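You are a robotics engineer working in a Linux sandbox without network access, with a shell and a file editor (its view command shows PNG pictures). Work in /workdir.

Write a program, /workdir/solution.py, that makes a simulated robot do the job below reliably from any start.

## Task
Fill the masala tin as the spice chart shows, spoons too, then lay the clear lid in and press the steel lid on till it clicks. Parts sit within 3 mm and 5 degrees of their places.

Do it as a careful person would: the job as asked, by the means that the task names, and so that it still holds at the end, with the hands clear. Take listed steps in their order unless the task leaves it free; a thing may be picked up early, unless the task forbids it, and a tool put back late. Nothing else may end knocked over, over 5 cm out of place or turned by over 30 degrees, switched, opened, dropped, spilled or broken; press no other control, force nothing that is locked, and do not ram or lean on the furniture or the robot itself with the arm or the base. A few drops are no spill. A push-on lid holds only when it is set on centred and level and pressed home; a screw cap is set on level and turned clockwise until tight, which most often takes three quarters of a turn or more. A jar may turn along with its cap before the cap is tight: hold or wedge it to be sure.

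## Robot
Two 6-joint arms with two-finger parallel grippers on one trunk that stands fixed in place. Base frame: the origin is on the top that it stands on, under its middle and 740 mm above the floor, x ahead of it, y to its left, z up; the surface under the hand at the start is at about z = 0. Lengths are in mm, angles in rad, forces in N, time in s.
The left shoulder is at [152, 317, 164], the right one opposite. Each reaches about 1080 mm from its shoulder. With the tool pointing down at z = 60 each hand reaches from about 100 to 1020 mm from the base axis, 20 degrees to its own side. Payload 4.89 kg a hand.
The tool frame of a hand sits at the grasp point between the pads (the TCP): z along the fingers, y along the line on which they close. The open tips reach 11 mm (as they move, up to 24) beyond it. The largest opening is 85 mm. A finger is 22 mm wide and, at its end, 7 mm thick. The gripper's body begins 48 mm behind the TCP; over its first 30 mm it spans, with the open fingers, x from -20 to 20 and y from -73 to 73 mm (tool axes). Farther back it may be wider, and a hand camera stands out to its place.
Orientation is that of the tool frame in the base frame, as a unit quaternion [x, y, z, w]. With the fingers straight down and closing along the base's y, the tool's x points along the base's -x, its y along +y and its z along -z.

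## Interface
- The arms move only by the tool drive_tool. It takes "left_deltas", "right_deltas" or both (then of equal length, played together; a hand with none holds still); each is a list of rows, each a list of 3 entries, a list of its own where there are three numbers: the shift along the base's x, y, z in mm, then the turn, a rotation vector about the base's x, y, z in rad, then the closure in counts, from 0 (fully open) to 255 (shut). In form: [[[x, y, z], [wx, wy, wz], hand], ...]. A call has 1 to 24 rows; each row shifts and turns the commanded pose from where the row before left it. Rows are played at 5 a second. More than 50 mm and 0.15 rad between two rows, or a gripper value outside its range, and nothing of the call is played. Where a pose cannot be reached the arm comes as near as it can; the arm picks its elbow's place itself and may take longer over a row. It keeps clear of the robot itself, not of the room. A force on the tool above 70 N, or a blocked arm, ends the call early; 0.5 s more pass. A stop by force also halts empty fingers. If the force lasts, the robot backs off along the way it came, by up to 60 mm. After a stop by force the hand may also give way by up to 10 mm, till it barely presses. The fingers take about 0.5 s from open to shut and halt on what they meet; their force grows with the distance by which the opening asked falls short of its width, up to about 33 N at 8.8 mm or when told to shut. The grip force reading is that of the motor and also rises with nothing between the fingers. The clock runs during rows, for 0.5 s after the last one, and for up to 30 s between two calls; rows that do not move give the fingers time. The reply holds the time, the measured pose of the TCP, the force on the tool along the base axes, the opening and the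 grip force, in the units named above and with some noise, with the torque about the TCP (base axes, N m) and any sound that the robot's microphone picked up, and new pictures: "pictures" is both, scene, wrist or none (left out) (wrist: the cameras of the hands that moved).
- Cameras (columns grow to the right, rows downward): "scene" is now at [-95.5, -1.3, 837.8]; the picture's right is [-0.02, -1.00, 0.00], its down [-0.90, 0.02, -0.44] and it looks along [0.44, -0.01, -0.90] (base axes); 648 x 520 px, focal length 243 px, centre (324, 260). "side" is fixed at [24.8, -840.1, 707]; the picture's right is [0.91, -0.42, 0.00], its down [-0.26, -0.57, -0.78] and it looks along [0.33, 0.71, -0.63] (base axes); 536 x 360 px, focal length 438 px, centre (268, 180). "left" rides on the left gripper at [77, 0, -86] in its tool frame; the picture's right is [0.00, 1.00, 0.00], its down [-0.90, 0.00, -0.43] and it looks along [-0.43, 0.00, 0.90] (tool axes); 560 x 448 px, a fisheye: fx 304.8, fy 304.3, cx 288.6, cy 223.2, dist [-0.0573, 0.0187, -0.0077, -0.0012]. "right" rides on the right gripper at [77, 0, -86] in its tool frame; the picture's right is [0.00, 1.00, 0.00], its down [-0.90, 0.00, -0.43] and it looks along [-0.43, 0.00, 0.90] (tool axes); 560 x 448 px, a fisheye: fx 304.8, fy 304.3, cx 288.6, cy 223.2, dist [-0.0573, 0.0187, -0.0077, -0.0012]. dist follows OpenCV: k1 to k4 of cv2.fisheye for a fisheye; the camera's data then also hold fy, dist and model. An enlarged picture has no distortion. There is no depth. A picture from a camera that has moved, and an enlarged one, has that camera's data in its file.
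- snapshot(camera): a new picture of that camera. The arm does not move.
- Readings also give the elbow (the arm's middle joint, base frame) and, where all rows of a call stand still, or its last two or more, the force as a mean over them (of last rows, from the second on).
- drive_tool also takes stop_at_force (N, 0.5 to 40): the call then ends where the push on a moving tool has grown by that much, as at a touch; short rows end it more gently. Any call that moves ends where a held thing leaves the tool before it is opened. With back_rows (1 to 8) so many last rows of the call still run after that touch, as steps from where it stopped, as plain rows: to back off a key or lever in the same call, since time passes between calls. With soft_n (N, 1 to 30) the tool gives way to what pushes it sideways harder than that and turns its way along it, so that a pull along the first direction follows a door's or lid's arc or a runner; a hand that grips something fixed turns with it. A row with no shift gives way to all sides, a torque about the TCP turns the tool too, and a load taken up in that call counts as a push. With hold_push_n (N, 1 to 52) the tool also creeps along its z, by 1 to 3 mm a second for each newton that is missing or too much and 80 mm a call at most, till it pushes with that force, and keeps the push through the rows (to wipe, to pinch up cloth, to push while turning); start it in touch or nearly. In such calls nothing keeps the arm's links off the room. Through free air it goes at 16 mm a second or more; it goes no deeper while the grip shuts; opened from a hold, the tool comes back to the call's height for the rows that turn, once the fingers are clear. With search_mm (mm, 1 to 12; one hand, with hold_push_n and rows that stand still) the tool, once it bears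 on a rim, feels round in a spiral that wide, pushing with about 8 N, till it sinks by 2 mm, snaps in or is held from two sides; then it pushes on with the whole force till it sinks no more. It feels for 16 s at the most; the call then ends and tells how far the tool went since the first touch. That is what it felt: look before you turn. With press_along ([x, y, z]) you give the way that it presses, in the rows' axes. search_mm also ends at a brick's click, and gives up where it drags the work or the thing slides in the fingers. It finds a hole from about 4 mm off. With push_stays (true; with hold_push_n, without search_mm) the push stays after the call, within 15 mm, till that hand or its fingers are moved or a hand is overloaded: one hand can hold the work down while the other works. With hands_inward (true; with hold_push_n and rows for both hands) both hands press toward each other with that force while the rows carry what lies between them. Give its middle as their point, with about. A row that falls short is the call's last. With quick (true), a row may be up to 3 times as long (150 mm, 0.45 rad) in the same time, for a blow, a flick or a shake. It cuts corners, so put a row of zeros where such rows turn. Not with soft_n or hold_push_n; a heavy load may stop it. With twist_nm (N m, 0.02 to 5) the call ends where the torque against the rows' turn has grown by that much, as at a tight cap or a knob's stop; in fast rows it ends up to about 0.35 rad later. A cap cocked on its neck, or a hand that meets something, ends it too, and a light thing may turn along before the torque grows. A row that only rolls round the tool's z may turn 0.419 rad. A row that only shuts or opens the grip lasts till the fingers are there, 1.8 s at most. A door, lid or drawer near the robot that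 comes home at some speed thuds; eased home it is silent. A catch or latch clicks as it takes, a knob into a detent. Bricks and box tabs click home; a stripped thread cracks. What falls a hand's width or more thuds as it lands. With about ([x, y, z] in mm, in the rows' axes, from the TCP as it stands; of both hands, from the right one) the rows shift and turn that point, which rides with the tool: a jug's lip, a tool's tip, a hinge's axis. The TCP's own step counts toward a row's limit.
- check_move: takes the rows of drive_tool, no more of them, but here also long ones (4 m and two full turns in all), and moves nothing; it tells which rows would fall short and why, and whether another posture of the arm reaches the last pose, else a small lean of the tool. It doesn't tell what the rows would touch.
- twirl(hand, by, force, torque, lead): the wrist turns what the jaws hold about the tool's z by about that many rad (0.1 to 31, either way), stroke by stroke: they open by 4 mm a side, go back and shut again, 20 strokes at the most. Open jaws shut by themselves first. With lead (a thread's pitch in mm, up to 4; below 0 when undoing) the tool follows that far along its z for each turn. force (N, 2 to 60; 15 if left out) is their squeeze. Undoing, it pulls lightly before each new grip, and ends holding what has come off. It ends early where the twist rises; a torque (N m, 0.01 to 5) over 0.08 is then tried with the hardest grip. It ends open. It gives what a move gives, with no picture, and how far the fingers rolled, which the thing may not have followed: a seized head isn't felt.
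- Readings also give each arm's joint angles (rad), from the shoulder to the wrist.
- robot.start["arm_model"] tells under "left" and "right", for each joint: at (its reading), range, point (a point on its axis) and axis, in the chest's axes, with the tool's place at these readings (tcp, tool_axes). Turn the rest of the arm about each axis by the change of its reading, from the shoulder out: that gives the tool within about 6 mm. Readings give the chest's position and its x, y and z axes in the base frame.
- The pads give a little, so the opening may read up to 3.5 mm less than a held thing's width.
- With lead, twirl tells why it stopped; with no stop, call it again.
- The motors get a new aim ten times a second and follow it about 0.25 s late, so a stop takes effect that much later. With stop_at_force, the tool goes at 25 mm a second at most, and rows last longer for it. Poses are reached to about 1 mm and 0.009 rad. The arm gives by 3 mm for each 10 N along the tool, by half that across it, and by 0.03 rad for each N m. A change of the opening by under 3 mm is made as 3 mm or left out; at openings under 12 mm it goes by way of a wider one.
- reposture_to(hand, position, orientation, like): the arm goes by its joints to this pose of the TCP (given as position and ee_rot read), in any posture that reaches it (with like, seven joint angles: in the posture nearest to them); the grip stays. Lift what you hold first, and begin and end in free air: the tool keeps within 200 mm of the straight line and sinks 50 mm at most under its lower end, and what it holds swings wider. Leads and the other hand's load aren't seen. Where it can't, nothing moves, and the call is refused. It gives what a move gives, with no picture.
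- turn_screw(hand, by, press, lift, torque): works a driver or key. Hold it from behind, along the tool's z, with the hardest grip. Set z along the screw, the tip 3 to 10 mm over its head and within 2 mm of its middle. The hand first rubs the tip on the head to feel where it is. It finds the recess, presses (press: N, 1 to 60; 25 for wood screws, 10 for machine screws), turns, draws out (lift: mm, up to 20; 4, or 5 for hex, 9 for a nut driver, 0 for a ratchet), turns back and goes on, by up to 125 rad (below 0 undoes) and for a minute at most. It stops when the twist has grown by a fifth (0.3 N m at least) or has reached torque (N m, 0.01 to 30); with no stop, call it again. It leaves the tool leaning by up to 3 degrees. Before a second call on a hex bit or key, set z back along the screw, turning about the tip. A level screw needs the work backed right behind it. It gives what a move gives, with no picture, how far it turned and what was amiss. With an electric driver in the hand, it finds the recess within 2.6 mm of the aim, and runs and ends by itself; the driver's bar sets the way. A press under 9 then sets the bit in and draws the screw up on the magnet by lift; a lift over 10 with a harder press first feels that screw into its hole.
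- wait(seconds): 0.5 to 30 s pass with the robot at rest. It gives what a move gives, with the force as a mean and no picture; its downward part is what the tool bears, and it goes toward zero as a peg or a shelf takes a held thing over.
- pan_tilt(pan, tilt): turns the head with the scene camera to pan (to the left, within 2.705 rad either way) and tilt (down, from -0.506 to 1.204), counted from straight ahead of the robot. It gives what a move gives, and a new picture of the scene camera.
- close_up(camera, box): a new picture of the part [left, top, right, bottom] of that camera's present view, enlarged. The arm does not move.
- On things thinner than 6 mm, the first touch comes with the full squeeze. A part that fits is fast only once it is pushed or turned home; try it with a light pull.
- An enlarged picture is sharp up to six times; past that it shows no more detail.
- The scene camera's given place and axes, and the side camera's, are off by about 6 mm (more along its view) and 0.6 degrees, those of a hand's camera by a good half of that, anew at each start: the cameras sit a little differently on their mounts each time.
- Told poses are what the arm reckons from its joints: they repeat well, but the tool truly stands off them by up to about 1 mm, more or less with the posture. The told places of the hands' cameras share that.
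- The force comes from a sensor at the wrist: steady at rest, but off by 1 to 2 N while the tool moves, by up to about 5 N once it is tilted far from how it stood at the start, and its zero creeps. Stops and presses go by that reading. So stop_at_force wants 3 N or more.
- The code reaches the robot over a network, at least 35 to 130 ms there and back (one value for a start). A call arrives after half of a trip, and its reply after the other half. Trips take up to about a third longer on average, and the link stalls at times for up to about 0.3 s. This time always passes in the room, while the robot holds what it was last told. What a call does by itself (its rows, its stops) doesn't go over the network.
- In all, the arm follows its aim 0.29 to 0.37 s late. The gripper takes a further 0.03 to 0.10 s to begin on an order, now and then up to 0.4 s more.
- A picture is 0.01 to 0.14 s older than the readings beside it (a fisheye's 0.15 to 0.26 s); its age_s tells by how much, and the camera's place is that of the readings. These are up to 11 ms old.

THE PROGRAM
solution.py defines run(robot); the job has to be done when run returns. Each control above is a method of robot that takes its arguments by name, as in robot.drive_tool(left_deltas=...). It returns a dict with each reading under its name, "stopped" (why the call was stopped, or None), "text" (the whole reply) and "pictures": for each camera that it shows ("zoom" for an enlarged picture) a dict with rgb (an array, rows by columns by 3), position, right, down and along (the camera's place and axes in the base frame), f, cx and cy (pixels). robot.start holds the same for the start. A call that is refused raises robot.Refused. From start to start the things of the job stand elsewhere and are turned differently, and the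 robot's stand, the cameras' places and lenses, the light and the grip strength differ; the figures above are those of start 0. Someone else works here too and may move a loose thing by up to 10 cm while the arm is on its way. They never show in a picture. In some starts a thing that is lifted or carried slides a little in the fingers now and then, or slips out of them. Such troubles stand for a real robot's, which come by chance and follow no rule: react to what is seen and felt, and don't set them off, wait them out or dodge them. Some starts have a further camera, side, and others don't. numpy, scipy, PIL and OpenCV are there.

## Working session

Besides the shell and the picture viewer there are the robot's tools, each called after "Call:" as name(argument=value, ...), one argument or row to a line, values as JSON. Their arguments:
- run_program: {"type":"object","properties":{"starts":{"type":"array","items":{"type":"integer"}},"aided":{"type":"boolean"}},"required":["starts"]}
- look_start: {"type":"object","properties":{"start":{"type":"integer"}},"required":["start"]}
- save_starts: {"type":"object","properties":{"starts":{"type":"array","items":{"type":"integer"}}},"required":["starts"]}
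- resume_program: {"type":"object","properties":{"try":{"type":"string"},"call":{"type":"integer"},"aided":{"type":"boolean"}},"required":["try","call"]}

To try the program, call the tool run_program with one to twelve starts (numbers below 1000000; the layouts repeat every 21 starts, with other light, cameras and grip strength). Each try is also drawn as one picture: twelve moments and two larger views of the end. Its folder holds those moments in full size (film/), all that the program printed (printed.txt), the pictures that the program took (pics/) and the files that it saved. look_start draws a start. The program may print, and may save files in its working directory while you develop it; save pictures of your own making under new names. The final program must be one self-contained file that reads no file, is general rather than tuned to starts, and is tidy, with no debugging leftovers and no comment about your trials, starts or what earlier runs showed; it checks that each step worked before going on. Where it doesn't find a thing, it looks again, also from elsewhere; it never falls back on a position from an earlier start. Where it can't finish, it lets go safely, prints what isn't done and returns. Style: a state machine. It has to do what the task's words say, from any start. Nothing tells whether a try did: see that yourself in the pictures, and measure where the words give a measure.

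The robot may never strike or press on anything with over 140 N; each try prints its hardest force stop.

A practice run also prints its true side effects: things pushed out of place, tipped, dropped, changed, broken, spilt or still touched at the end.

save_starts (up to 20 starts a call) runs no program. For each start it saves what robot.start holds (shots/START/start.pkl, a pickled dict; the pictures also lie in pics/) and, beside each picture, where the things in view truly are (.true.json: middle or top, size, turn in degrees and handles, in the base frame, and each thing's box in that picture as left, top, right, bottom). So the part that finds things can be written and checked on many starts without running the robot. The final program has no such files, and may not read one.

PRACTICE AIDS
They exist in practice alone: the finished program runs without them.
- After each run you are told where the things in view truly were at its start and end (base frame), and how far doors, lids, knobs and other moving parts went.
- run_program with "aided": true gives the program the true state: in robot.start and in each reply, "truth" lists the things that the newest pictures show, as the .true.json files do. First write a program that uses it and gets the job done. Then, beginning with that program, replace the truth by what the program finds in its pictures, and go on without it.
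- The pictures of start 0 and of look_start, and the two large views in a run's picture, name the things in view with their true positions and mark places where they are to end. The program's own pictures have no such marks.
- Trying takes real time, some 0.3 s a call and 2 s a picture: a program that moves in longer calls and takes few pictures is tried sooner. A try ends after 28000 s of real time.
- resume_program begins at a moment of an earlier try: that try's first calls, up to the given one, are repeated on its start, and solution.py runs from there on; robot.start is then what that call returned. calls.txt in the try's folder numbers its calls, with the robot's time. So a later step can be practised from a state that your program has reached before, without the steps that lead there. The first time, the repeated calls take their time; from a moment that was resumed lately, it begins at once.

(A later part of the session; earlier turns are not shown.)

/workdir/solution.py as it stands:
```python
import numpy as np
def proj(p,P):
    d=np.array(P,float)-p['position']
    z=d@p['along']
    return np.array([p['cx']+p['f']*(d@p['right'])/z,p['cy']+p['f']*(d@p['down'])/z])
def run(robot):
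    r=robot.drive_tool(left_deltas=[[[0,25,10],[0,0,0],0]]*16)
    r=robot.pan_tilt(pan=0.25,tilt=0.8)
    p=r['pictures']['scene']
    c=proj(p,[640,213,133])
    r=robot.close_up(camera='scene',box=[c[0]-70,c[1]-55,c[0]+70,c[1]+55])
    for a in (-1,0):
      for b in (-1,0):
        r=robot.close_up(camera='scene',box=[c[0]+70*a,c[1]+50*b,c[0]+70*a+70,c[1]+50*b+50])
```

Call:
run_program(
  starts=[5],
  aided=true,
)

```text
start 5: the program ran to its end; ended at 5 s after 7 calls; force stops 0; side effects: none; picture: runs/005_start5/film.png
truly, at the start (base frame, mm): masala tin middle [290.0, -43.0, 33.0], turned -86.0 degrees; salt cup middle [157.0, -217.0, 20.0], turned -146.0 degrees; turmeric cup middle [483.0, -339.0, 20.0], turned 112.0 degrees; mustard cup middle [95.0, -77.0, 20.0], turned 0.0 degrees; coriander cup middle [278.0, 169.0, 20.0], turned 123.0 degrees; chilli cup middle [481.0, 276.0, 20.0], turned -88.0 degrees; cardamom cup middle [373.0, -224.0, 20.0], turned -79.0 degrees; cumin cup middle [486.0, -172.0, 20.0], turned 144.0 degrees; spice spoon middle [442.0, -40.0, 5.0], turned 99.0 degrees; spice spoon middle [450.0, 213.0, 5.0], turned -5.0 degrees; clear inner lid middle [290.0, 345.0, 9.0], turned 65.0 degrees; masala tin lid middle [296.0, -487.0, 18.0], turned -7.0 degrees; masala tin leaflet middle [640.0, 213.0, 133.0], turned -89.0 degrees; spice chart middle [650.0, -177.0, 133.0], turned -91.0 degrees
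truly, at the end (base frame, mm): masala tin middle [290.0, -43.0, 33.0], turned -86.0 degrees; salt cup middle [157.0, -217.0, 20.0], turned -146.0 degrees; turmeric cup middle [483.0, -339.0, 20.0], turned 112.0 degrees; mustard cup middle [95.0, -77.0, 20.0], turned 0.0 degrees; coriander cup middle [278.0, 169.0, 20.0], turned 123.0 degrees; chilli cup middle [481.0, 276.0, 20.0], turned -88.0 degrees; cardamom cup middle [373.0, -224.0, 20.0], turned -79.0 degrees; cumin cup middle [486.0, -172.0, 20.0], turned 144.0 degrees; spice spoon middle [442.0, -40.0, 5.0], turned 99.0 degrees; spice spoon middle [450.0, 213.0, 5.0], turned -5.0 degrees; clear inner lid middle [290.0, 345.0, 9.0], turned 65.0 degrees; masala tin lid middle [296.0, -487.0, 18.0], turned -7.0 degrees; spice chart middle [650.0, -177.0, 133.0], turned -91.0 degrees
```

```bash
cd /workdir; python3 -c "
import cv2,numpy as np
I=[cv2.imread(f'runs/005_start5/pics/00{i}_zoom.png') for i in (4,6,5,7)]
cv2.imwrite('v/leaf.png',np.vstack([np.hstack(I[:2]),np.hstack(I[2:])]))"
```

```text
(no output)
```

View /workdir/v/leaf.png

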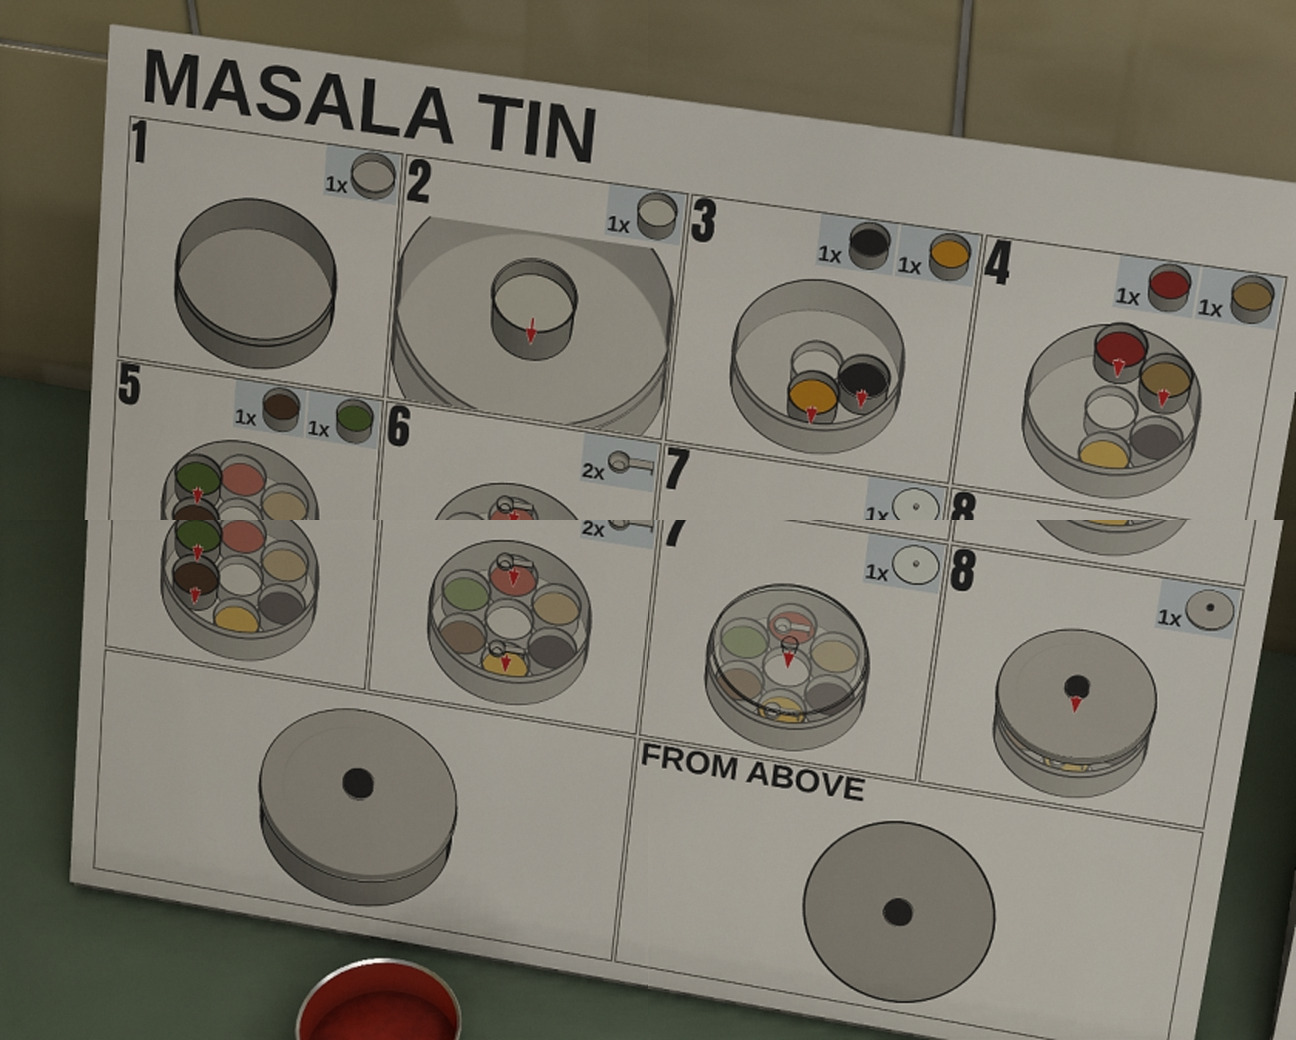

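View /workdir/runs/005_start5/pics/003_zoom.png

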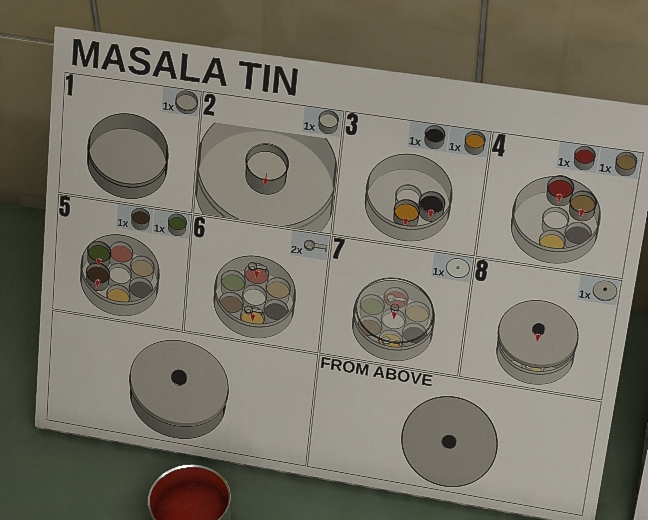

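```bash
cd /workdir; cat > dev/base.py <<'E'
import numpy as np, pickle
from scipy.spatial.transform import Rotation as Rot
def proj(p,P):
    d=np.array(P,float)-p['position']
    x,y,z=d@p['right'],d@p['down'],d@p['along']
    if p.get('model')=='fisheye':
        r=np.hypot(x,y);t=np.arctan2(r,z);k=p['dist']
        td=t*(1+k[0]*t**2+k[1]*t**4+k[2]*t**6+k[3]*t**8)
        return np.array([p['cx']+p['f']*td*x/r,p['cy']+p['fy']*td*y/r])
    return np.array([p['cx']+p['f']*x/z,p['cy']+p['f']*y/z])
def down(yaw,pitch=0):
    return Rot.from_euler('z',yaw)*Rot.from_quat([0,1,0,0])*Rot.from_euler('y',pitch)
class B:
    def __init__(s,robot):
        s.r=robot;s.last=robot.start;s.g={'left':0,'right':0}
    def pose(s,h): return np.array(s.last[h+'_position']),Rot.from_quat(s.last[h+'_ee_rot'])
    def go(s,h,p,R=None,g=None,step=45,**kw):
        p0,R0=s.pose(h)
        if R is None:R=R0
        if g is not None:s.g[h]=g
        d=np.array(p,float)-p0;w=(R*R0.inv()).as_rotvec()
        n=max(1,int(np.ceil(max(np.linalg.norm(d)/step,np.linalg.norm(w)/.14))))
        rows=[[(d/n).tolist(),(w/n).tolist(),s.g[h]]]*n
        while rows:
            s.last=s.r.drive_tool(**{h+'_deltas':rows[:24]},**kw);rows=rows[24:]
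            if s.last['stopped']: print('STOP',s.last['stopped']);break
        return s.last
    def zoom(s,h,P,half):
        pic=s.r.snapshot(camera=h)['pictures'][h]
        c=proj(pic,P)
        return s.r.close_up(camera=h,box=[c[0]-half*1.25,c[1]-half,c[0]+half*1.25,c[1]+half])
E
cat dev/base.py > solution.py; cat >> solution.py <<'E'
def run(robot):
    b=B(robot)
    print(b.go('right',[340,27,200],down(0))['text'])
    r=b.zoom('right',[300,27,40],130);print(r['text'],{k:(v if k!='rgb' else v.shape) for k,v in r['pictures']['zoom'].items()})
    b.go('right',[300,-204,110],down(0))
    b.zoom('right',[288,-204,30],75)
    b.go('right',[210,-96,110],down(0))
    b.go('right',[210,-96,60],down(0))
    b.zoom('right',[203,-96,5],60)
    b.go('right',[210,-96,150],down(0))
    b.go('right',[338,-436,150],down(0))
    b.zoom('right',[338,-436,20],150)
    b.go('right',[338,-336,150],down(0))
    b.zoom('right',[338,-436,20],130)
    b.zoom('side',[338,-336,180],50)
    b.go('left',[331,313,150],down(0))
    b.zoom('left',[331,313,5],150)
    b.go('left',[331,400,120],down(0))
    b.zoom('left',[331,313,5],150)
    b.zoom('side',[300,27,30],50)
    b.zoom('side',[338,-436,20],50)
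E
```

```text
(no output)
```

Call:
run_program(
  starts=[0],
)

```text
start 0: the program crashed; ended at 17 s after 25 calls; force stops 0; side effects: none; picture: runs/006_start0/film.png
truly, at the start (base frame, mm): masala tin middle [300.0, 27.0, 33.0], turned -90.0 degrees; salt cup middle [454.0, -195.0, 20.0], turned -123.0 degrees; turmeric cup middle [288.0, -204.0, 20.0], turned -134.0 degrees; mustard cup middle [506.0, 125.0, 20.0], turned -104.0 degrees; coriander cup middle [128.0, 239.0, 20.0], turned -9.0 degrees; chilli cup middle [145.0, 83.0, 20.0], turned -47.0 degrees; cardamom cup middle [319.0, 175.0, 20.0], turned 91.0 degrees; cumin cup middle [451.0, -62.0, 20.0], turned -159.0 degrees; spice spoon middle [203.0, -96.0, 5.0], turned -8.0 degrees; spice spoon middle [301.0, 473.0, 5.0], turned -162.0 degrees; clear inner lid middle [331.0, 313.0, 9.0], turned -179.0 degrees; masala tin lid middle [338.0, -436.0, 18.0], turned 4.0 degrees; spice chart middle [625.0, -144.0, 133.0], turned -83.0 degrees; masala tin leaflet middle [662.0, 247.0, 133.0], turned -90.0 degrees
truly, at the end (base frame, mm): masala tin middle [300.0, 27.0, 33.0], turned -90.0 degrees; salt cup middle [454.0, -195.0, 20.0], turned -123.0 degrees; turmeric cup middle [288.0, -204.0, 20.0], turned -134.0 degrees; mustard cup middle [506.0, 125.0, 20.0], turned -104.0 degrees; coriander cup middle [128.0, 239.0, 20.0], turned -9.0 degrees; chilli cup middle [145.0, 83.0, 20.0], turned -47.0 degrees; cardamom cup middle [319.0, 175.0, 20.0], turned 91.0 degrees; cumin cup middle [451.0, -62.0, 20.0], turned -159.0 degrees; spice spoon middle [203.0, -96.0, 5.0], turned -8.0 degrees; spice spoon middle [301.0, 473.0, 5.0], turned -162.0 degrees; clear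 inner lid middle [331.0, 313.0, 9.0], turned -179.0 degrees; masala tin lid middle [338.0, -436.0, 18.0], turned 4.0 degrees; spice chart middle [625.0, -144.0, 133.0], turned -83.0 degrees; masala tin leaflet middle [662.0, 247.0, 133.0], turned -90.0 degrees
time_s: 1.3
left_position: [472.0, 608.0, 286.7]
left_ee_rot: [-0.002, 1.0, -0.003, -0.002]
left_force: [-0.3, 0.3, -0.1]
left_wrist_torque: [-0.03, -0.04, 0.0]
left_grip_width: 85.1
left_gripper_force: 0.0
left_joint angles: [-0.73, -0.127, 0.0, 1.841, 1.709, 1.569, -0.726]
left_elbow: [24.0, 379.1, 586.2]
right_position: [339.8, 26.5, 200.4]
right_ee_rot: [0.0, 1.0, 0.0, 0.001]
right_force: [0.3, -0.2, -0.3]
right_wrist_torque: [0.04, 0.05, 0.02]
right_grip_width: 85.1
right_gripper_force: 0.0
right_joint angles: [0.754, 0.106, 0.0, 1.841, 1.948, 1.573, 0.756]
right_elbow: [88.1, -384.0, 587.1]
right joints allow a turn about the tool's z of: [2.269, -3.665]
chest position: [-0.0, 0.0, 164.0]
chest axes: [[1.0, 0.0, 0.0], [0.0, 1.0, 0.0], [0.0, 0.0, 1.0]]
head pan, tilt: [-0.021, 1.117]
1.13 times; it has an f, cx and cy of its own {'position': array([265.5,  26.3, 285.5]), 'right': array([0.0028, 1.    , 0.0012]), 'down': array([ 0.9024, -0.0031,  0.4308]), 'along': array([ 4.308e-01, -1.000e-04, -9.024e-01]), 'f': 343.3, 'cx': 278.0, 'cy': 448.2, 'age_s': 0.207, 'rgb': (560, 560, 3)}
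Traceback (most recent call last):
  File "solution.py", line 50, in run
    b.zoom('left',[331,313,5],150)
    ~~~~~~^^^^^^^^^^^^^^^^^^^^^^^^
  File "solution.py", line 31, in zoom
    return s.r.close_up(camera=h,box=[c[0]-half*1.25,c[1]-half,c[0]+half*1.25,c[1]+half])
           ~~~~~~~~~~~~^^^^^^^^^^^^^^^^^^^^^^^^^^^^^^^^^^^^^^^^^^^^^^^^^^^^^^^^^^^^^^^^^^
Refused: -15.534278971139372 is not a number from 0 to 560
```

Call:
look_start(
  start=3,
)

```text
time_s: 0.0
left_position: [492.8, 636.5, 254.8]
left_ee_rot: [-0.001, 1.0, -0.001, 0.0]
left_force: [0.0, 0.0, 0.0]
left_wrist_torque: [0.0, 0.0, 0.0]
left_grip_width: 85.2
left_gripper_force: 0.1
left_joint angles: [-0.745, -0.037, 0.0, 1.845, 1.806, 1.569, -0.744]
left_elbow: [52.9, 404.2, 589.1]
right_position: [474.7, -17.1, 358.1]
right_ee_rot: [0.001, 1.0, -0.001, 0.0]
right_force: [0.0, 0.0, 0.0]
right_wrist_torque: [0.0, 0.0, 0.0]
right_grip_width: 85.2
right_gripper_force: 0.0
right_joint angles: [0.538, 0.168, 0.0, 1.36, 1.527, 1.571, 0.539]
right_elbow: [117.9, -378.1, 583.1]
chest position: [-0.1, -0.2, 164.2]
chest axes: [[1.0, 0.0, 0.0], [0.0, 1.0, 0.0], [0.0, 0.0, 1.0]]
head pan, tilt: [0.297, 1.141]
pictures: runs/007_start3/pics/000_scene.png, runs/007_start3/pics/000_right.png, runs/007_start3/pics/000_left.png, runs/007_start3/pics/000_side.png
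```

View /workdir/v/t.png

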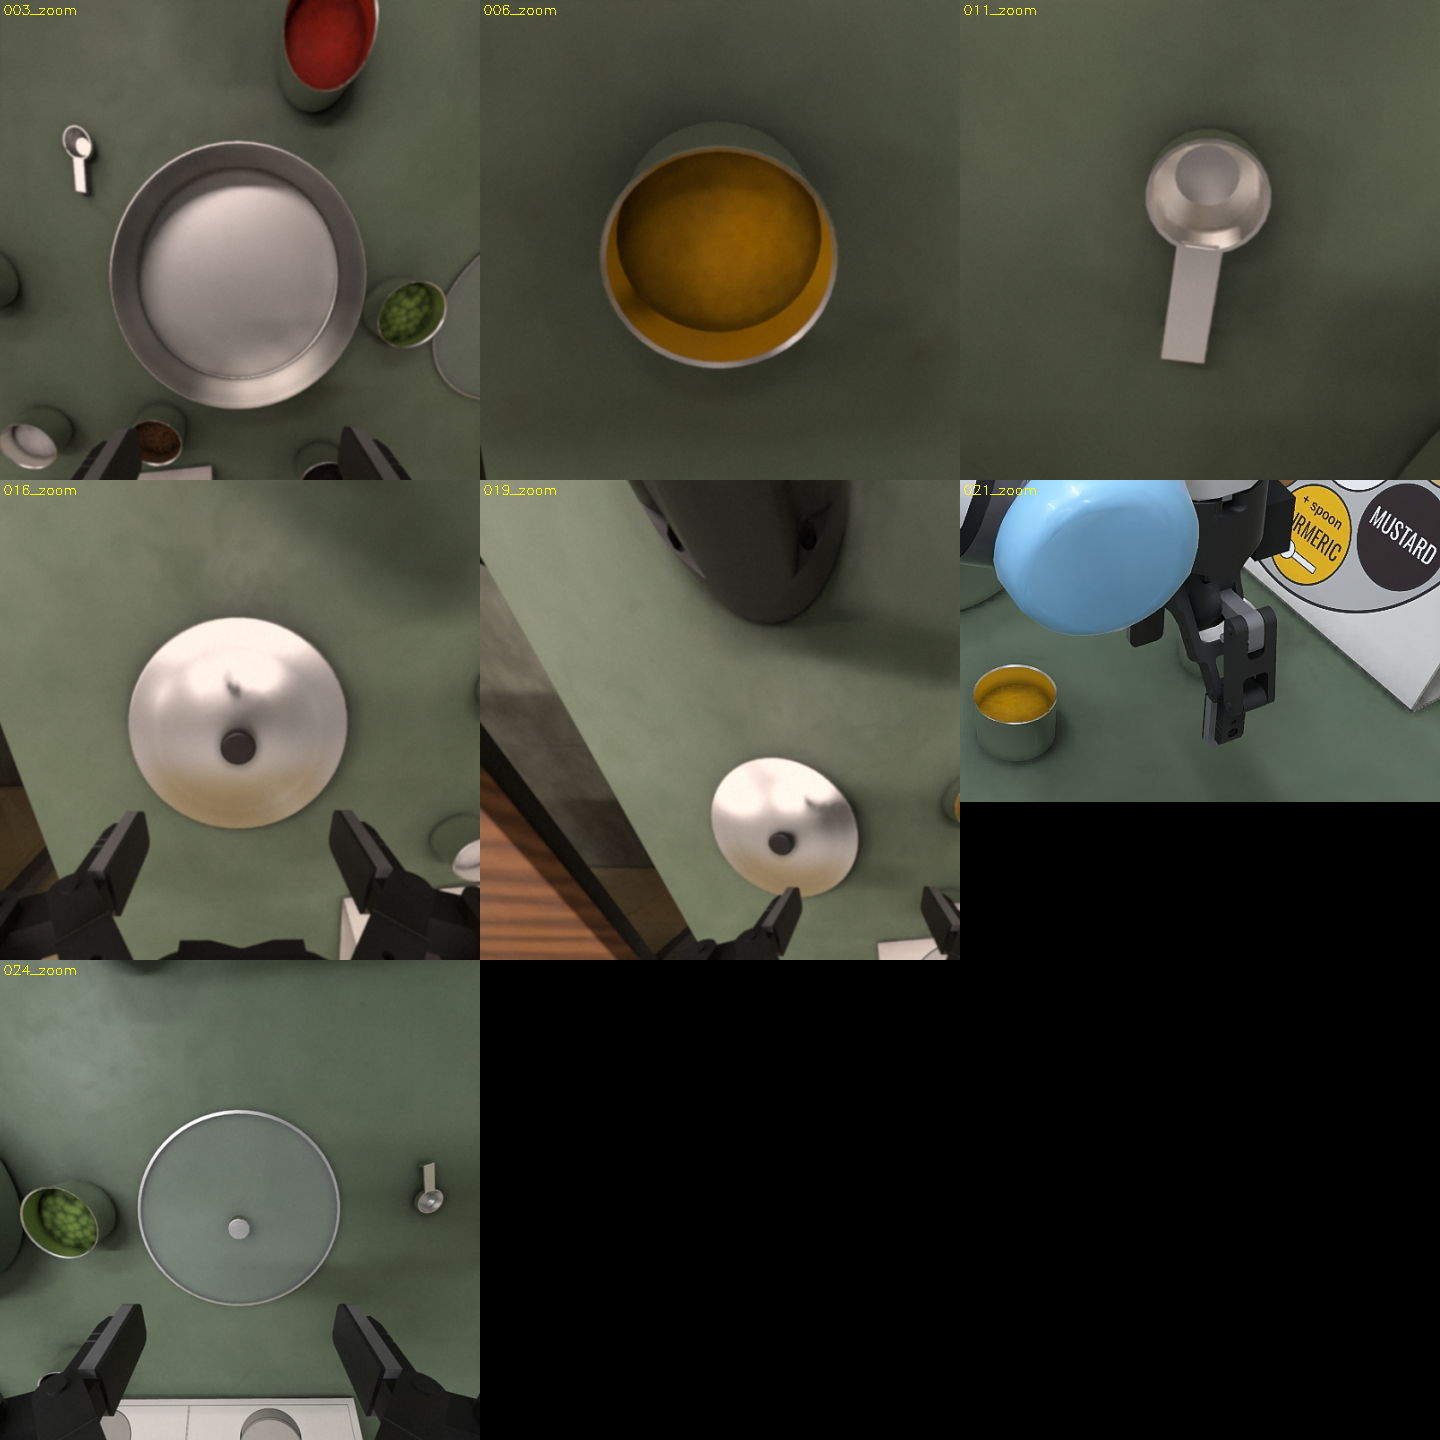

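View /workdir/runs/007_start3/pics/000_side.png

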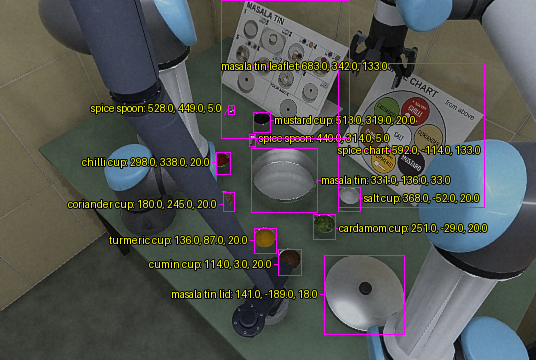

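```bash
cd /workdir; python3 - <<'E'
s=open('dev/base.py').read()
s=s.replace("return s.r.close_up(camera=h,box=[c[0]-half*1.25,c[1]-half,c[0]+half*1.25,c[1]+half])",
"H,W=pic['rgb'].shape[:2]\n        return s.r.close_up(camera=h,box=[max(0,c[0]-half),max(0,c[1]-half),min(W,c[0]+half),min(H,c[1]+half)])")
s+='''
    def grip(s,h,g,n=1):
        s.g[h]=g
        s.last=s.r.drive_tool(**{h+'_deltas':[[[0,0,0],[0,0,0],g]]*n});return s.last
    def st(s,h,tag=''):
        L=s.last;print(tag,'t',L['time_s'],L[h+'_position'],'F',L[h+'_force'],'T',L[h+'_wrist_torque'],'w',L[h+'_grip_width'],L[h+'_gripper_force'],L['stopped'],{k:v for k,v in L.items() if 'sound' in k})
'''
open('dev/base.py','w').write(s)
E
cat dev/base.py > solution.py; cat >> solution.py <<'E'
def run(robot):
    b=B(robot)
    r=robot.pan_tilt(pan=0,tilt=0.85)
    c=r['pictures']['scene']['position']
    P=np.array([270,0,430.])
    ray=(P-c)/np.linalg.norm(P-c)
    x=-ray;y=np.array([0,1.,0]);z=np.cross(x,y)
    R=Rot.from_matrix(np.c_[x,y,z])
    b.go('right',[385,0,430]);b.go('right',P,R)
    for g in (0,60,85,200,255):
        b.grip('right',g);b.st('right',g)
        b.zoom('scene',P-z*20,42)
    for g in range(0,256,15):
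        b.grip('right',g,2);b.st('right',g)
    b.go('right',[385,0,430],down(0))
    b.go('right',[288,-204,100],down(0))
    b.go('right',[288,-204,60],down(0));b.st('right')
    b.go('right',[288,-204,30],stop_at_force=3,step=2);b.st('right','spice')
    b.go('right',[288,-204,100],down(0))
    b.go('right',[200,-204,100],down(0))
    b.go('right',[200,-204,35],down(0))
    b.go('right',[200,-204,10],stop_at_force=3,step=2);b.st('right','table')
    b.go('right',[200,-204,130],down(0))
    b.go('right',[300,27,130],down(0))
    b.go('right',[300,27,35],down(0))
    b.go('right',[300,27,10],stop_at_force=3,step=2);b.st('right','tinfloor')
    b.go('right',[300,27,130],down(0))
    print(b.last['text'])
    b.go('right',[300,27,250],down(0),g=0)
    b.go('right',[400,200,250],down(0,-0.0))
    # leaflet, face on
    b.go('right',[500,200,220],down(0,-1.1))
    for P in ([610,300,120],[610,200,120],[640,150,190],[610,250,120]):
        b.zoom('right',P,60)
    b.go('right',[400,200,300],down(0))
E
```

```text
(no output)
```

Call:
run_program(
  starts=[0],
  aided=true,
)

```text
start 0: the program ran to its end; ended at 66 s after 61 calls; force stops 0; side effects: none; picture: runs/008_start0/film.png
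truly, at the start (base frame, mm): masala tin middle [300.0, 27.0, 33.0], turned -90.0 degrees; salt cup middle [454.0, -195.0, 20.0], turned -123.0 degrees; turmeric cup middle [288.0, -204.0, 20.0], turned -134.0 degrees; mustard cup middle [506.0, 125.0, 20.0], turned -104.0 degrees; coriander cup middle [128.0, 239.0, 20.0], turned -9.0 degrees; chilli cup middle [145.0, 83.0, 20.0], turned -47.0 degrees; cardamom cup middle [319.0, 175.0, 20.0], turned 91.0 degrees; cumin cup middle [451.0, -62.0, 20.0], turned -159.0 degrees; spice spoon middle [203.0, -96.0, 5.0], turned -8.0 degrees; spice spoon middle [301.0, 473.0, 5.0], turned -162.0 degrees; clear inner lid middle [331.0, 313.0, 9.0], turned -179.0 degrees; masala tin lid middle [338.0, -436.0, 18.0], turned 4.0 degrees; spice chart middle [625.0, -144.0, 133.0], turned -83.0 degrees; masala tin leaflet middle [662.0, 247.0, 133.0], turned -90.0 degrees
truly, at the end (base frame, mm): masala tin middle [300.0, 27.0, 33.0], turned -90.0 degrees; salt cup middle [454.0, -195.0, 20.0], turned -123.0 degrees; turmeric cup middle [288.0, -204.0, 20.0], turned -134.0 degrees; mustard cup middle [506.0, 125.0, 20.0], turned -104.0 degrees; coriander cup middle [128.0, 239.0, 20.0], turned -9.0 degrees; chilli cup middle [145.0, 83.0, 20.0], turned -47.0 degrees; cardamom cup middle [319.0, 175.0, 20.0], turned 91.0 degrees; cumin cup middle [451.0, -62.0, 20.0], turned -159.0 degrees; spice spoon middle [203.0, -96.0, 5.0], turned -8.0 degrees; spice spoon middle [301.0, 473.0, 5.0], turned -162.0 degrees; clear inner lid middle [331.0, 313.0, 9.0], turned -179.0 degrees; masala tin lid middle [338.0, -436.0, 18.0], turned 4.0 degrees; masala tin leaflet middle [662.0, 247.0, 133.0], turned -90.0 degrees
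 {}
210 t 31.4 [270.6, 0.2, 429.8] F [1.6, -0.1, 0.0] T [0.07, 0.1, -0.07] w 14.4 0.2 None {}
225 t 32.8 [270.6, 0.2, 429.8] F [1.3, 0.3, 0.0] T [0.03, 0.08, -0.02] w 10.4 0.1 None {}
240 t 34.1 [270.6, 0.2, 429.8] F [1.2, 0.1, -0.2] T [0.06, 0.09, -0.05] w 5.1 0.1 None {}
255 t 35.4 [270.6, 0.2, 429.8] F [1.1, 0.2, -0.1] T [0.05, 0.08, -0.04] w 0.0 26.0 None {}
 t 41.2 [287.6, -204.2, 59.8] F [0.5, -0.3, 0.3] T [0.04, 0.08, 0.01] w 0.0 26.3 None {}
STOP stopped in row 8 (right hand): the force on the tool changed by as much as was asked; the commanded pose now lies on the row's line, as far along as the tool got
spice t 43.5 [287.7, -204.2, 48.0] F [0.1, 0.2, 0.9] T [-0.04, 0.0, 0.01] w 0.0 23.0 stopped in row 8 (right hand): the force on the tool changed by as much as was asked; the commanded pose now lies on the row's line, as far along as the tool got {}
STOP stopped in row 8 (right hand): the force on the tool changed by as much as was asked; the commanded pose now lies on the row's line, as far along as the tool got
table t 49.2 [199.9, -203.9, 24.1] F [0.4, -0.1, 0.5] T [0.0, 0.0, 0.0] w 0.0 25.6 stopped in row 8 (right hand): the force on the tool changed by as much as was asked; the commanded pose now lies on the row's line, as far along as the tool got {}
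STOP stopped in row 6 (right hand): the force on the tool changed by as much as was asked; the commanded pose now lies on the row's line, as far along as the tool got
tinfloor t 55.7 [300.4, 26.4, 28.0] F [0.2, -0.1, 0.2] T [0.0, 0.04, 0.01] w 0.0 25.9 stopped in row 6 (right hand): the force on the tool changed by as much as was asked; the commanded pose now lies on the row's line, as far along as the tool got {}
time_s: 57.0
left_position: [471.7, 608.3, 286.7]
left_ee_rot: [-0.002, 1.0, -0.003, -0.002]
left_force: [-0.8, 0.6, 0.5]
left_wrist_torque: [-0.1, -0.11, 0.01]
left_grip_width: 85.1
left_gripper_force: 0.0
left_joint angles: [-0.73, -0.127, 0.0, 1.843, 1.709, 1.569, -0.726]
left_elbow: [24.1, 379.0, 586.1]
right_position: [300.0, 27.4, 130.4]
right_ee_rot: [0.0, 1.0, 0.002, 0.002]
right_force: [0.3, 0.2, -0.2]
right_wrist_torque: [-0.04, 0.05, 0.01]
right_grip_width: 0.0
right_gripper_force: 26.2
right_joint angles: [0.812, 0.14, 0.0, 2.005, 2.15, 1.573, 0.812]
right_elbow: [96.0, -371.9, 585.2]
right joints allow a turn about the tool's z of: [2.094, -3.84]
chest position: [-0.0, 0.0, 164.0]
chest axes: [[1.0, 0.0, 0.0], [0.0, 1.0, 0.0], [0.0, 0.0, 1.0]]
head pan, tilt: [0.0, 0.852]
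```

```bash
cd /workdir; head -24 runs/008_start0/printed.txt | cut -c1-130; ls runs/008_start0/pics | grep zoom.png;  python3 dev/tile.py v/t.png 3 480 runs/008_start0/pics/*zoom.png
```

```text
0 t 5.7 [270.6, 0.2, 429.8] F [1.2, 0.3, -0.2] T [0.03, 0.08, -0.02] w 85.1 0.0 None {}
60 t 7.0 [270.6, 0.2, 429.8] F [1.4, 0.0, 0.0] T [0.06, 0.09, -0.06] w 65.3 0.1 None {}
85 t 8.3 [270.6, 0.2, 429.8] F [1.2, 0.3, -0.4] T [0.02, 0.11, -0.02] w 57.3 0.1 None {}
200 t 9.9 [270.6, 0.2, 429.8] F [1.2, 0.3, -0.2] T [0.03, 0.09, -0.03] w 17.9 0.0 None {}
255 t 11.3 [270.6, 0.2, 429.8] F [1.2, 0.4, 0.0] T [0.02, 0.06, -0.03] w 0.0 24.8 None {}
0 t 13.2 [270.6, 0.2, 429.8] F [1.0, 0.2, -0.2] T [0.04, 0.07, -0.03] w 85.1 0.0 None {}
15 t 14.5 [270.6, 0.2, 429.8] F [1.6, 0.2, -0.2] T [0.05, 0.12, -0.04] w 80.3 0.0 None {}
30 t 15.9 [270.6, 0.2, 429.8] F [1.1, 0.2, -0.4] T [0.05, 0.1, -0.04] w 75.2 0.1 None {}
45 t 17.2 [270.6, 0.2, 429.8] F [1.5, 0.2, -0.2] T [0.05, 0.12, -0.05] w 70.4 0.0 None {}
60 t 18.5 [270.6, 0.2, 429.8] F [1.4, 0.1, 0.2] T [0.05, 0.07, -0.06] w 65.3 0.1 None {}
75 t 19.9 [270.6, 0.2, 429.8] F [1.4, 0.2, 0.0] T [0.04, 0.09, -0.05] w 60.5 0.0 None {}
90 t 21.2 [270.6, 0.2, 429.8] F [1.3, 0.0, -0.1] T [0.06, 0.08, -0.06] w 55.2 0.0 None {}
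105 t 22.3 [270.6, 0.2, 429.8] F [1.4, 0.2, -0.1] T [0.03, 0.08, -0.04] w 50.4 0.1 None {}
120 t 23.6 [270.6, 0.2, 429.8] F [1.2, 0.3, -0.3] T [0.04, 0.11, -0.04] w 45.1 0.0 None {}
135 t 25.0 [270.6, 0.2, 429.8] F [1.2, 0.3, -0.1] T [0.04, 0.08, -0.03] w 40.3 0.1 None {}
150 t 26.3 [270.6, 0.2, 429.8] F [1.4, 0.0, -0.2] T [0.06, 0.11, -0.07] w 35.5 0.1 None {}
165 t 27.4 [270.6, 0.2, 429.8] F [1.3, 0.2, -0.1] T [0.04, 0.08, -0.04] w 30.4 0.1 None {}
180 t 28.8 [270.6, 0.2, 429.8] F [1.4, 0.2, 0.0] T [0.04, 0.08, -0.04] w 25.6 0.1 None {}
195 t 30.1 [270.6, 0.2, 429.8] F [1.4, 0.0, -0.1] T [0.05, 0.1, -0.07] w 20.3 0.0 None {}
210 t 31.4 [270.6, 0.2, 429.8] F [1.6, -0.1, 0.0] T [0.07, 0.1, -0.07] w 14.4 0.2 None {}
225 t 32.8 [270.6, 0.2, 429.8] F [1.3, 0.3, 0.0] T [0.03, 0.08, -0.02] w 10.4 0.1 None {}
240 t 34.1 [270.6, 0.2, 429.8] F [1.2, 0.1, -0.2] T [0.06, 0.09, -0.05] w 5.1 0.1 None {}
255 t 35.4 [270.6, 0.2, 429.8] F [1.1, 0.2, -0.1] T [0.05, 0.08, -0.04] w 0.0 26.0 None {}
 t 41.2 [287.6, -204.2, 59.8] F [0.5, -0.3, 0.3] T [0.04, 0.08, 0.01] w 0.0 26.3 None {}
006_zoom.png
009_zoom.png
012_zoom.png
015_zoom.png
018_zoom.png
062_zoom.png
064_zoom.png
066_zoom.png
068_zoom.png
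```

View /workdir/v/t.png

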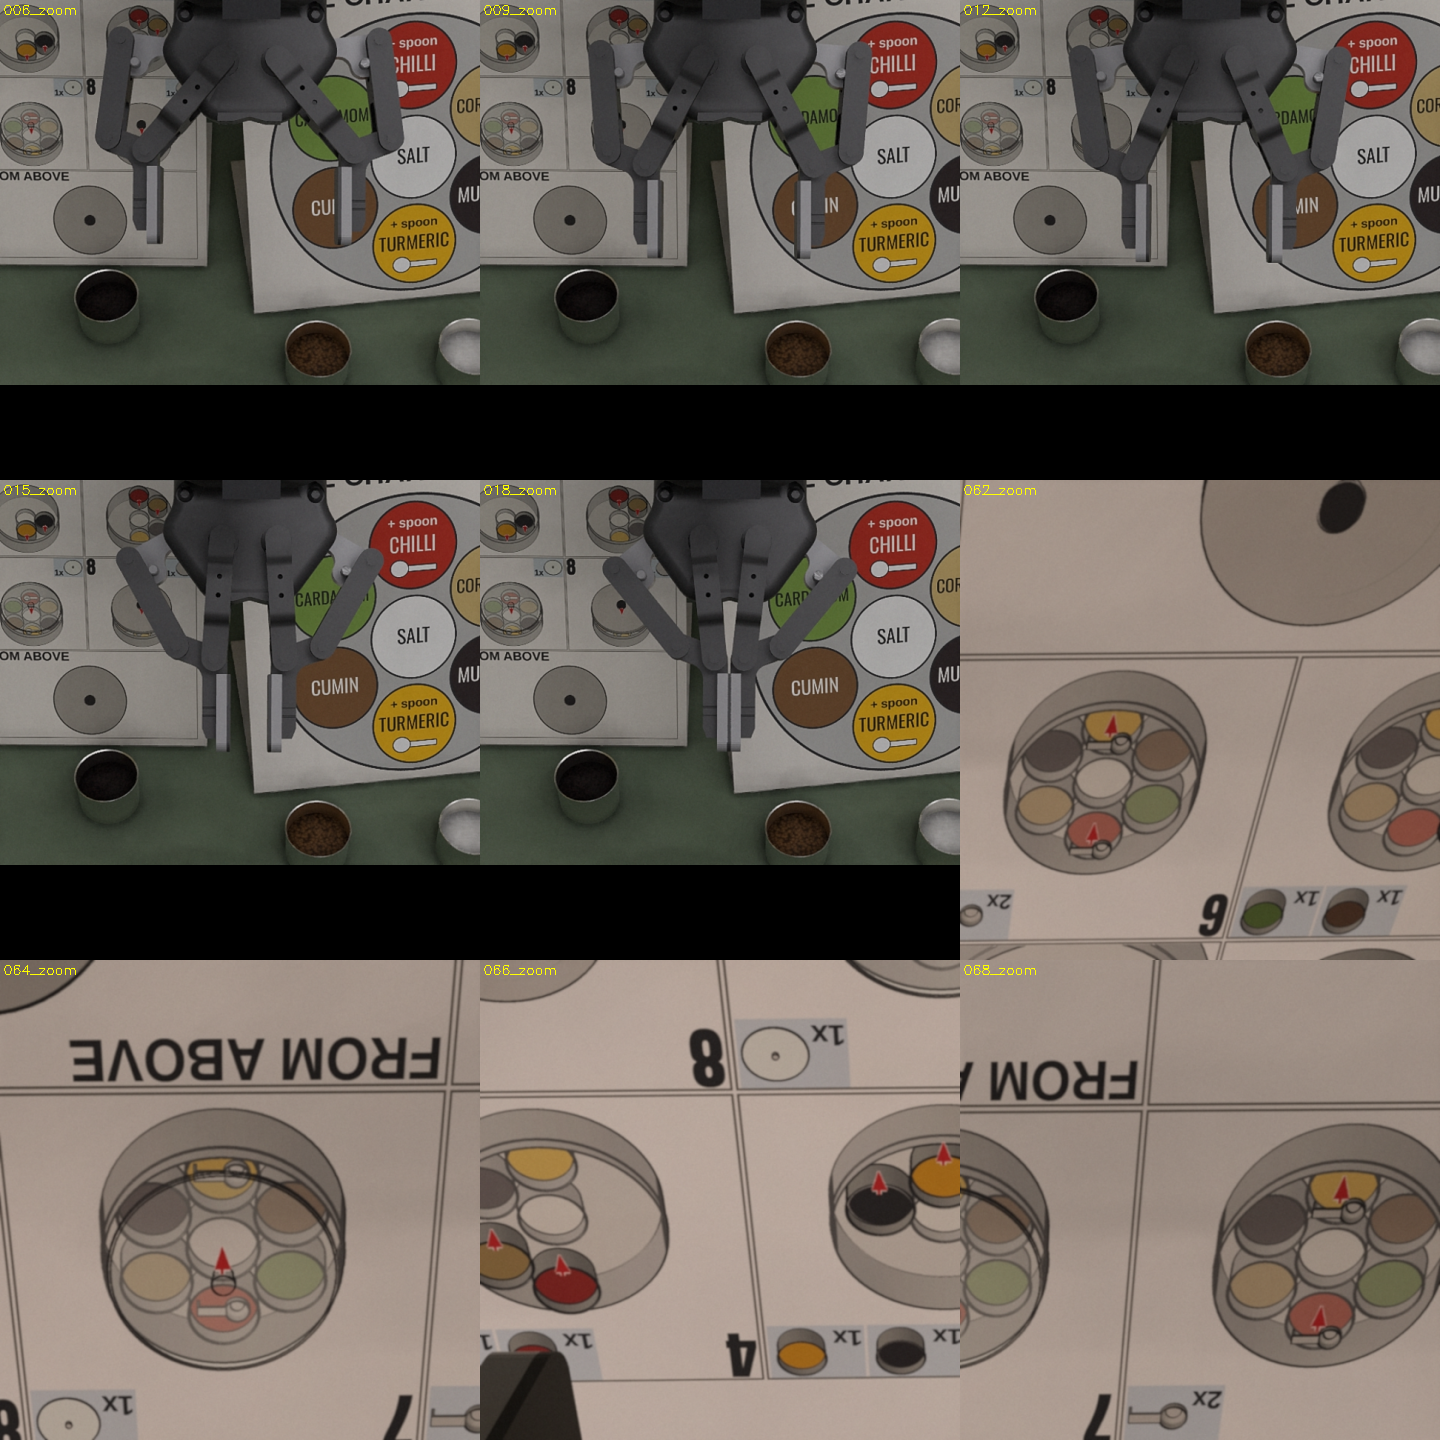

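```bash
cd /workdir; cat dev/base.py > solution.py; cat >> solution.py <<'E'
def tr(b,name):
    r=b.r.snapshot(camera='scene')
    print('   truth',[(t['centre'],t['tilt'],t['foot_top_z']) for t in r['truth'] if t['name']==name])
def w(b,h,tag):
    b.last=b.r.wait(seconds=1);b.st(h,tag)
def run(robot):
    b=B(robot);h='right'
    for P in ([30,263,30],[84,-262,30],[-94,-188,40],[300,0,30]):
        p,R=b.pose(h)
        r=robot.check_move(right_deltas=[[[P[0]-p[0],P[1]-p[1],200-p[2]],[0,0,0],0],[[0,0,P[2]-200],[0,0,0],0]])
        print(P,r)
    b.go(h,[288,-204,120],down(0),g=30);w(b,h,'empty')
    b.go(h,[288,-204,30]);b.grip(h,255);b.st(h,'outside')
    b.go(h,[288,-204,90]);w(b,h,'lifted');tr(b,'turmeric cup');b.zoom(h,[288,-204,90],150);b.zoom('side',[288,-204,90],30)
    b.go(h,[288,-204,36]);b.go(h,[288,-204,25],stop_at_force=3,step=2);b.st(h,'set')
    b.grip(h,50);b.go(h,[288,-204,90]);tr(b,'turmeric cup')
    b.grip(h,220);b.go(h,[288,-204,50]);b.st(h,'in')
    for g in (190,175,160,140):
        b.grip(h,g);b.st(h,'inside %d'%g)
    b.zoom('side',[288,-204,50],30)
    b.go(h,[288,-204,70],step=4);w(b,h,'lifted');tr(b,'turmeric cup');b.zoom(h,[288,-204,40],150);b.zoom('side',[288,-204,70],30)
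    b.go(h,[288,-204,51]);b.grip(h,220);b.go(h,[288,-204,90]);tr(b,'turmeric cup')
    b.grip(h,210);b.go(h,[288,-204+28,90]);b.go(h,[288,-204+28,50]);b.grip(h,255);b.st(h,'pinch');tr(b,'turmeric cup')
    b.go(h,[288,-204+28,90]);w(b,h,'lifted');tr(b,'turmeric cup');b.zoom(h,[288,-204,60],150);b.zoom('side',[288,-204,80],30)
    b.go(h,[288,-204+28,56]);b.go(h,[288,-204+28,45],stop_at_force=3,step=2);b.st(h,'set')
    b.grip(h,235);b.st(h,'open');b.go(h,[288,-204+28,90]);tr(b,'turmeric cup')
E
```

```text
(no output)
```

Call:
run_program(
  starts=[0],
  aided=true,
)

```text
start 0: the program ran to its end; ended at 41 s after 56 calls; force stops 0; side effects: none; picture: runs/009_start0/film.png
truly, at the start (base frame, mm): masala tin middle [300.0, 27.0, 33.0], turned -90.0 degrees; salt cup middle [454.0, -195.0, 20.0], turned -123.0 degrees; turmeric cup middle [288.0, -204.0, 20.0], turned -134.0 degrees; mustard cup middle [506.0, 125.0, 20.0], turned -104.0 degrees; coriander cup middle [128.0, 239.0, 20.0], turned -9.0 degrees; chilli cup middle [145.0, 83.0, 20.0], turned -47.0 degrees; cardamom cup middle [319.0, 175.0, 20.0], turned 91.0 degrees; cumin cup middle [451.0, -62.0, 20.0], turned -159.0 degrees; spice spoon middle [203.0, -96.0, 5.0], turned -8.0 degrees; spice spoon middle [301.0, 473.0, 5.0], turned -162.0 degrees; clear inner lid middle [331.0, 313.0, 9.0], turned -179.0 degrees; masala tin lid middle [338.0, -436.0, 18.0], turned 4.0 degrees; spice chart middle [625.0, -144.0, 133.0], turned -83.0 degrees; masala tin leaflet middle [662.0, 247.0, 133.0], turned -90.0 degrees
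truly, at the end (base frame, mm): masala tin middle [300.0, 27.0, 33.0], turned -90.0 degrees; salt cup middle [454.0, -195.0, 20.0], turned -123.0 degrees; turmeric cup middle [288.0, -202.0, 20.0], turned -135.0 degrees; mustard cup middle [506.0, 125.0, 20.0], turned -104.0 degrees; coriander cup middle [128.0, 239.0, 20.0], turned -9.0 degrees; chilli cup middle [145.0, 83.0, 20.0], turned -47.0 degrees; cardamom cup middle [319.0, 175.0, 20.0], turned 91.0 degrees; cumin cup middle [451.0, -62.0, 20.0], turned -159.0 degrees; spice spoon middle [203.0, -96.0, 5.0], turned -8.0 degrees; spice spoon middle [301.0, 473.0, 5.0], turned -162.0 degrees; clear inner lid middle [331.0, 313.0, 9.0], turned -179.0 degrees; masala tin lid middle [338.0, -436.0, 18.0], turned 4.0 degrees; spice chart middle [625.0, -144.0, 133.0], turned -83.0 degrees
 leaflet', 'centre': [662.0, 247.0, 133.0], 'size': [420.0, 193.0, 265.0], 'yaw': -90.0, 'tilt': 0, 'foot_top_z': [0.0, 265.0]}], 'pictures': {}}
empty t 4.3 [288.2, -203.9, 120.2] F [0.2, 0.7, 0.0] T [-0.12, 0.04, 0.01] w 75.2 0.1 None {}
outside t 7.4 [287.2, -204.2, 30.3] F [0.2, 0.1, -0.1] T [-0.01, -0.01, 0.0] w 57.3 33.1 None {}
lifted t 10.1 [288.5, -204.3, 89.5] F [0.5, -0.1, -0.5] T [0.0, 0.09, 0.0] w 57.6 32.1 None {}
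   truth [([289.0, -203.0, 68.0], 3, [46.0, 90.0])]
STOP stopped in row 2 (right hand): the force on the tool changed by as much as was asked; the commanded pose now lies on the row's line, as far along as the tool got
set t 12.7 [288.8, -204.1, 39.4] F [0.2, -0.2, -0.5] T [0.04, 0.01, 0.01] w 57.6 32.8 stopped in row 2 (right hand): the force on the tool changed by as much as was asked; the commanded pose now lies on the row's line, as far along as the tool got {}
   truth [([289.0, -204.0, 20.0], 0, [0.0, 40.0])]
in t 17.4 [288.2, -203.6, 50.0] F [-0.3, 0.1, 0.0] T [-0.03, -0.03, 0.0] w 12.0 0.1 None {}
inside 190 t 18.5 [288.2, -203.6, 50.2] F [-0.1, -0.1, 0.1] T [0.01, -0.01, 0.01] w 22.1 0.0 None {}
inside 175 t 19.4 [288.2, -203.6, 50.2] F [-0.1, 0.0, 0.3] T [0.0, -0.01, 0.01] w 26.9 0.0 None {}
inside 160 t 20.5 [288.2, -203.6, 50.0] F [0.0, -0.1, -0.5] T [0.02, 0.0, 0.01] w 32.0 0.1 None {}
inside 140 t 21.7 [288.1, -203.6, 49.8] F [0.2, 0.1, -0.4] T [-0.04, 0.04, 0.01] w 39.2 0.0 None {}
lifted t 25.4 [288.0, -204.6, 70.3] F [0.1, 0.5, -0.4] T [-0.09, 0.02, -0.01] w 39.2 0.0 None {}
   truth [([289.0, -204.0, 41.0], 1, [20.0, 62.0])]
   truth [([290.0, -203.0, 20.0], 0, [0.0, 40.0])]
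pinch t 32.9 [288.5, -176.7, 50.6] F [-0.6, -0.5, 3.0] T [-0.18, 0.06, -0.04] w 5.1 30.8 None {}
   truth [([288.0, -202.0, 21.0], 1, [0.0, 41.0])]
lifted t 35.5 [287.7, -175.4, 88.8] F [0.2, 0.2, -1.2] T [-0.02, 0.03, -0.01] w 5.1 30.4 None {}
   truth [([288.0, -200.0, 58.0], 3, [36.0, 80.0])]
STOP stopped in row 5 (right hand): the force on the tool changed by as much as was asked; the commanded pose now lies on the row's line, as far along as the tool got
set t 38.5 [289.0, -176.1, 51.6] F [0.4, 0.3, 0.3] T [-0.04, 0.05, 0.0] w 5.1 30.5 stopped in row 5 (right hand): the force on the tool changed by as much as was asked; the commanded pose now lies on the row's line, as far along as the tool got {}
open t 40.0 [288.9, -176.1, 51.5] F [0.7, 0.2, -0.4] T [-0.02, 0.09, 0.01] w 6.1 0.0 None {}
   truth [([288.0, -202.0, 20.0], 0, [0.0, 40.0])]
```

```bash
cd /workdir; head -4 runs/009_start0/printed.txt | sed "s/'truth'.*//" | cut -c1-1200;  python3 dev/tile.py v/t.png 3 400 runs/009_start0/pics/*zoom.png
```

```text
[30, 263, 30] {'stopped': None, 'text': 'right hand would fall short: row 1, 2 (row 1: the arm would meet the other arm; short by 206.0 mm and 0.0 rad; no clear posture reaches the last pose from here; it does with the tool turned by [0.262, 0.0, 0.0] rad about the base axes)', 'right hand would fall short': 'row 1, 2 (row 1: the arm would meet the other arm; short by 206.0 mm and 0.0 rad; no clear posture reaches the last pose from here; it does with the tool turned by [0.262, 0.0, 0.0] rad about the base axes)', 
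[84, -262, 30] {'stopped': None, 'text': "right hand would fall short: row 1, 2 (row 1: the arm would meet the robot's body; short by 14.0 mm and 0.0 rad; no clear posture reaches the last pose from here; it does with the tool turned by [-0.524, 0.0, 0.0] rad about the base axes)", 'right hand would fall short': "row 1, 2 (row 1: the arm would meet the robot's body; short by 14.0 mm and 0.0 rad; no clear posture reaches the last pose from here; it does with the tool turned by [-0.524, 0.0, 0.0] rad about the base axes)", 
[-94, -188, 40] {'stopped': None, 'text': 'every row is in reach', 'every row is in reach': '', 
[300, 0, 30] {'stopped': None, 'text': 'every row is in reach', 'every row is in reach': '', 
```

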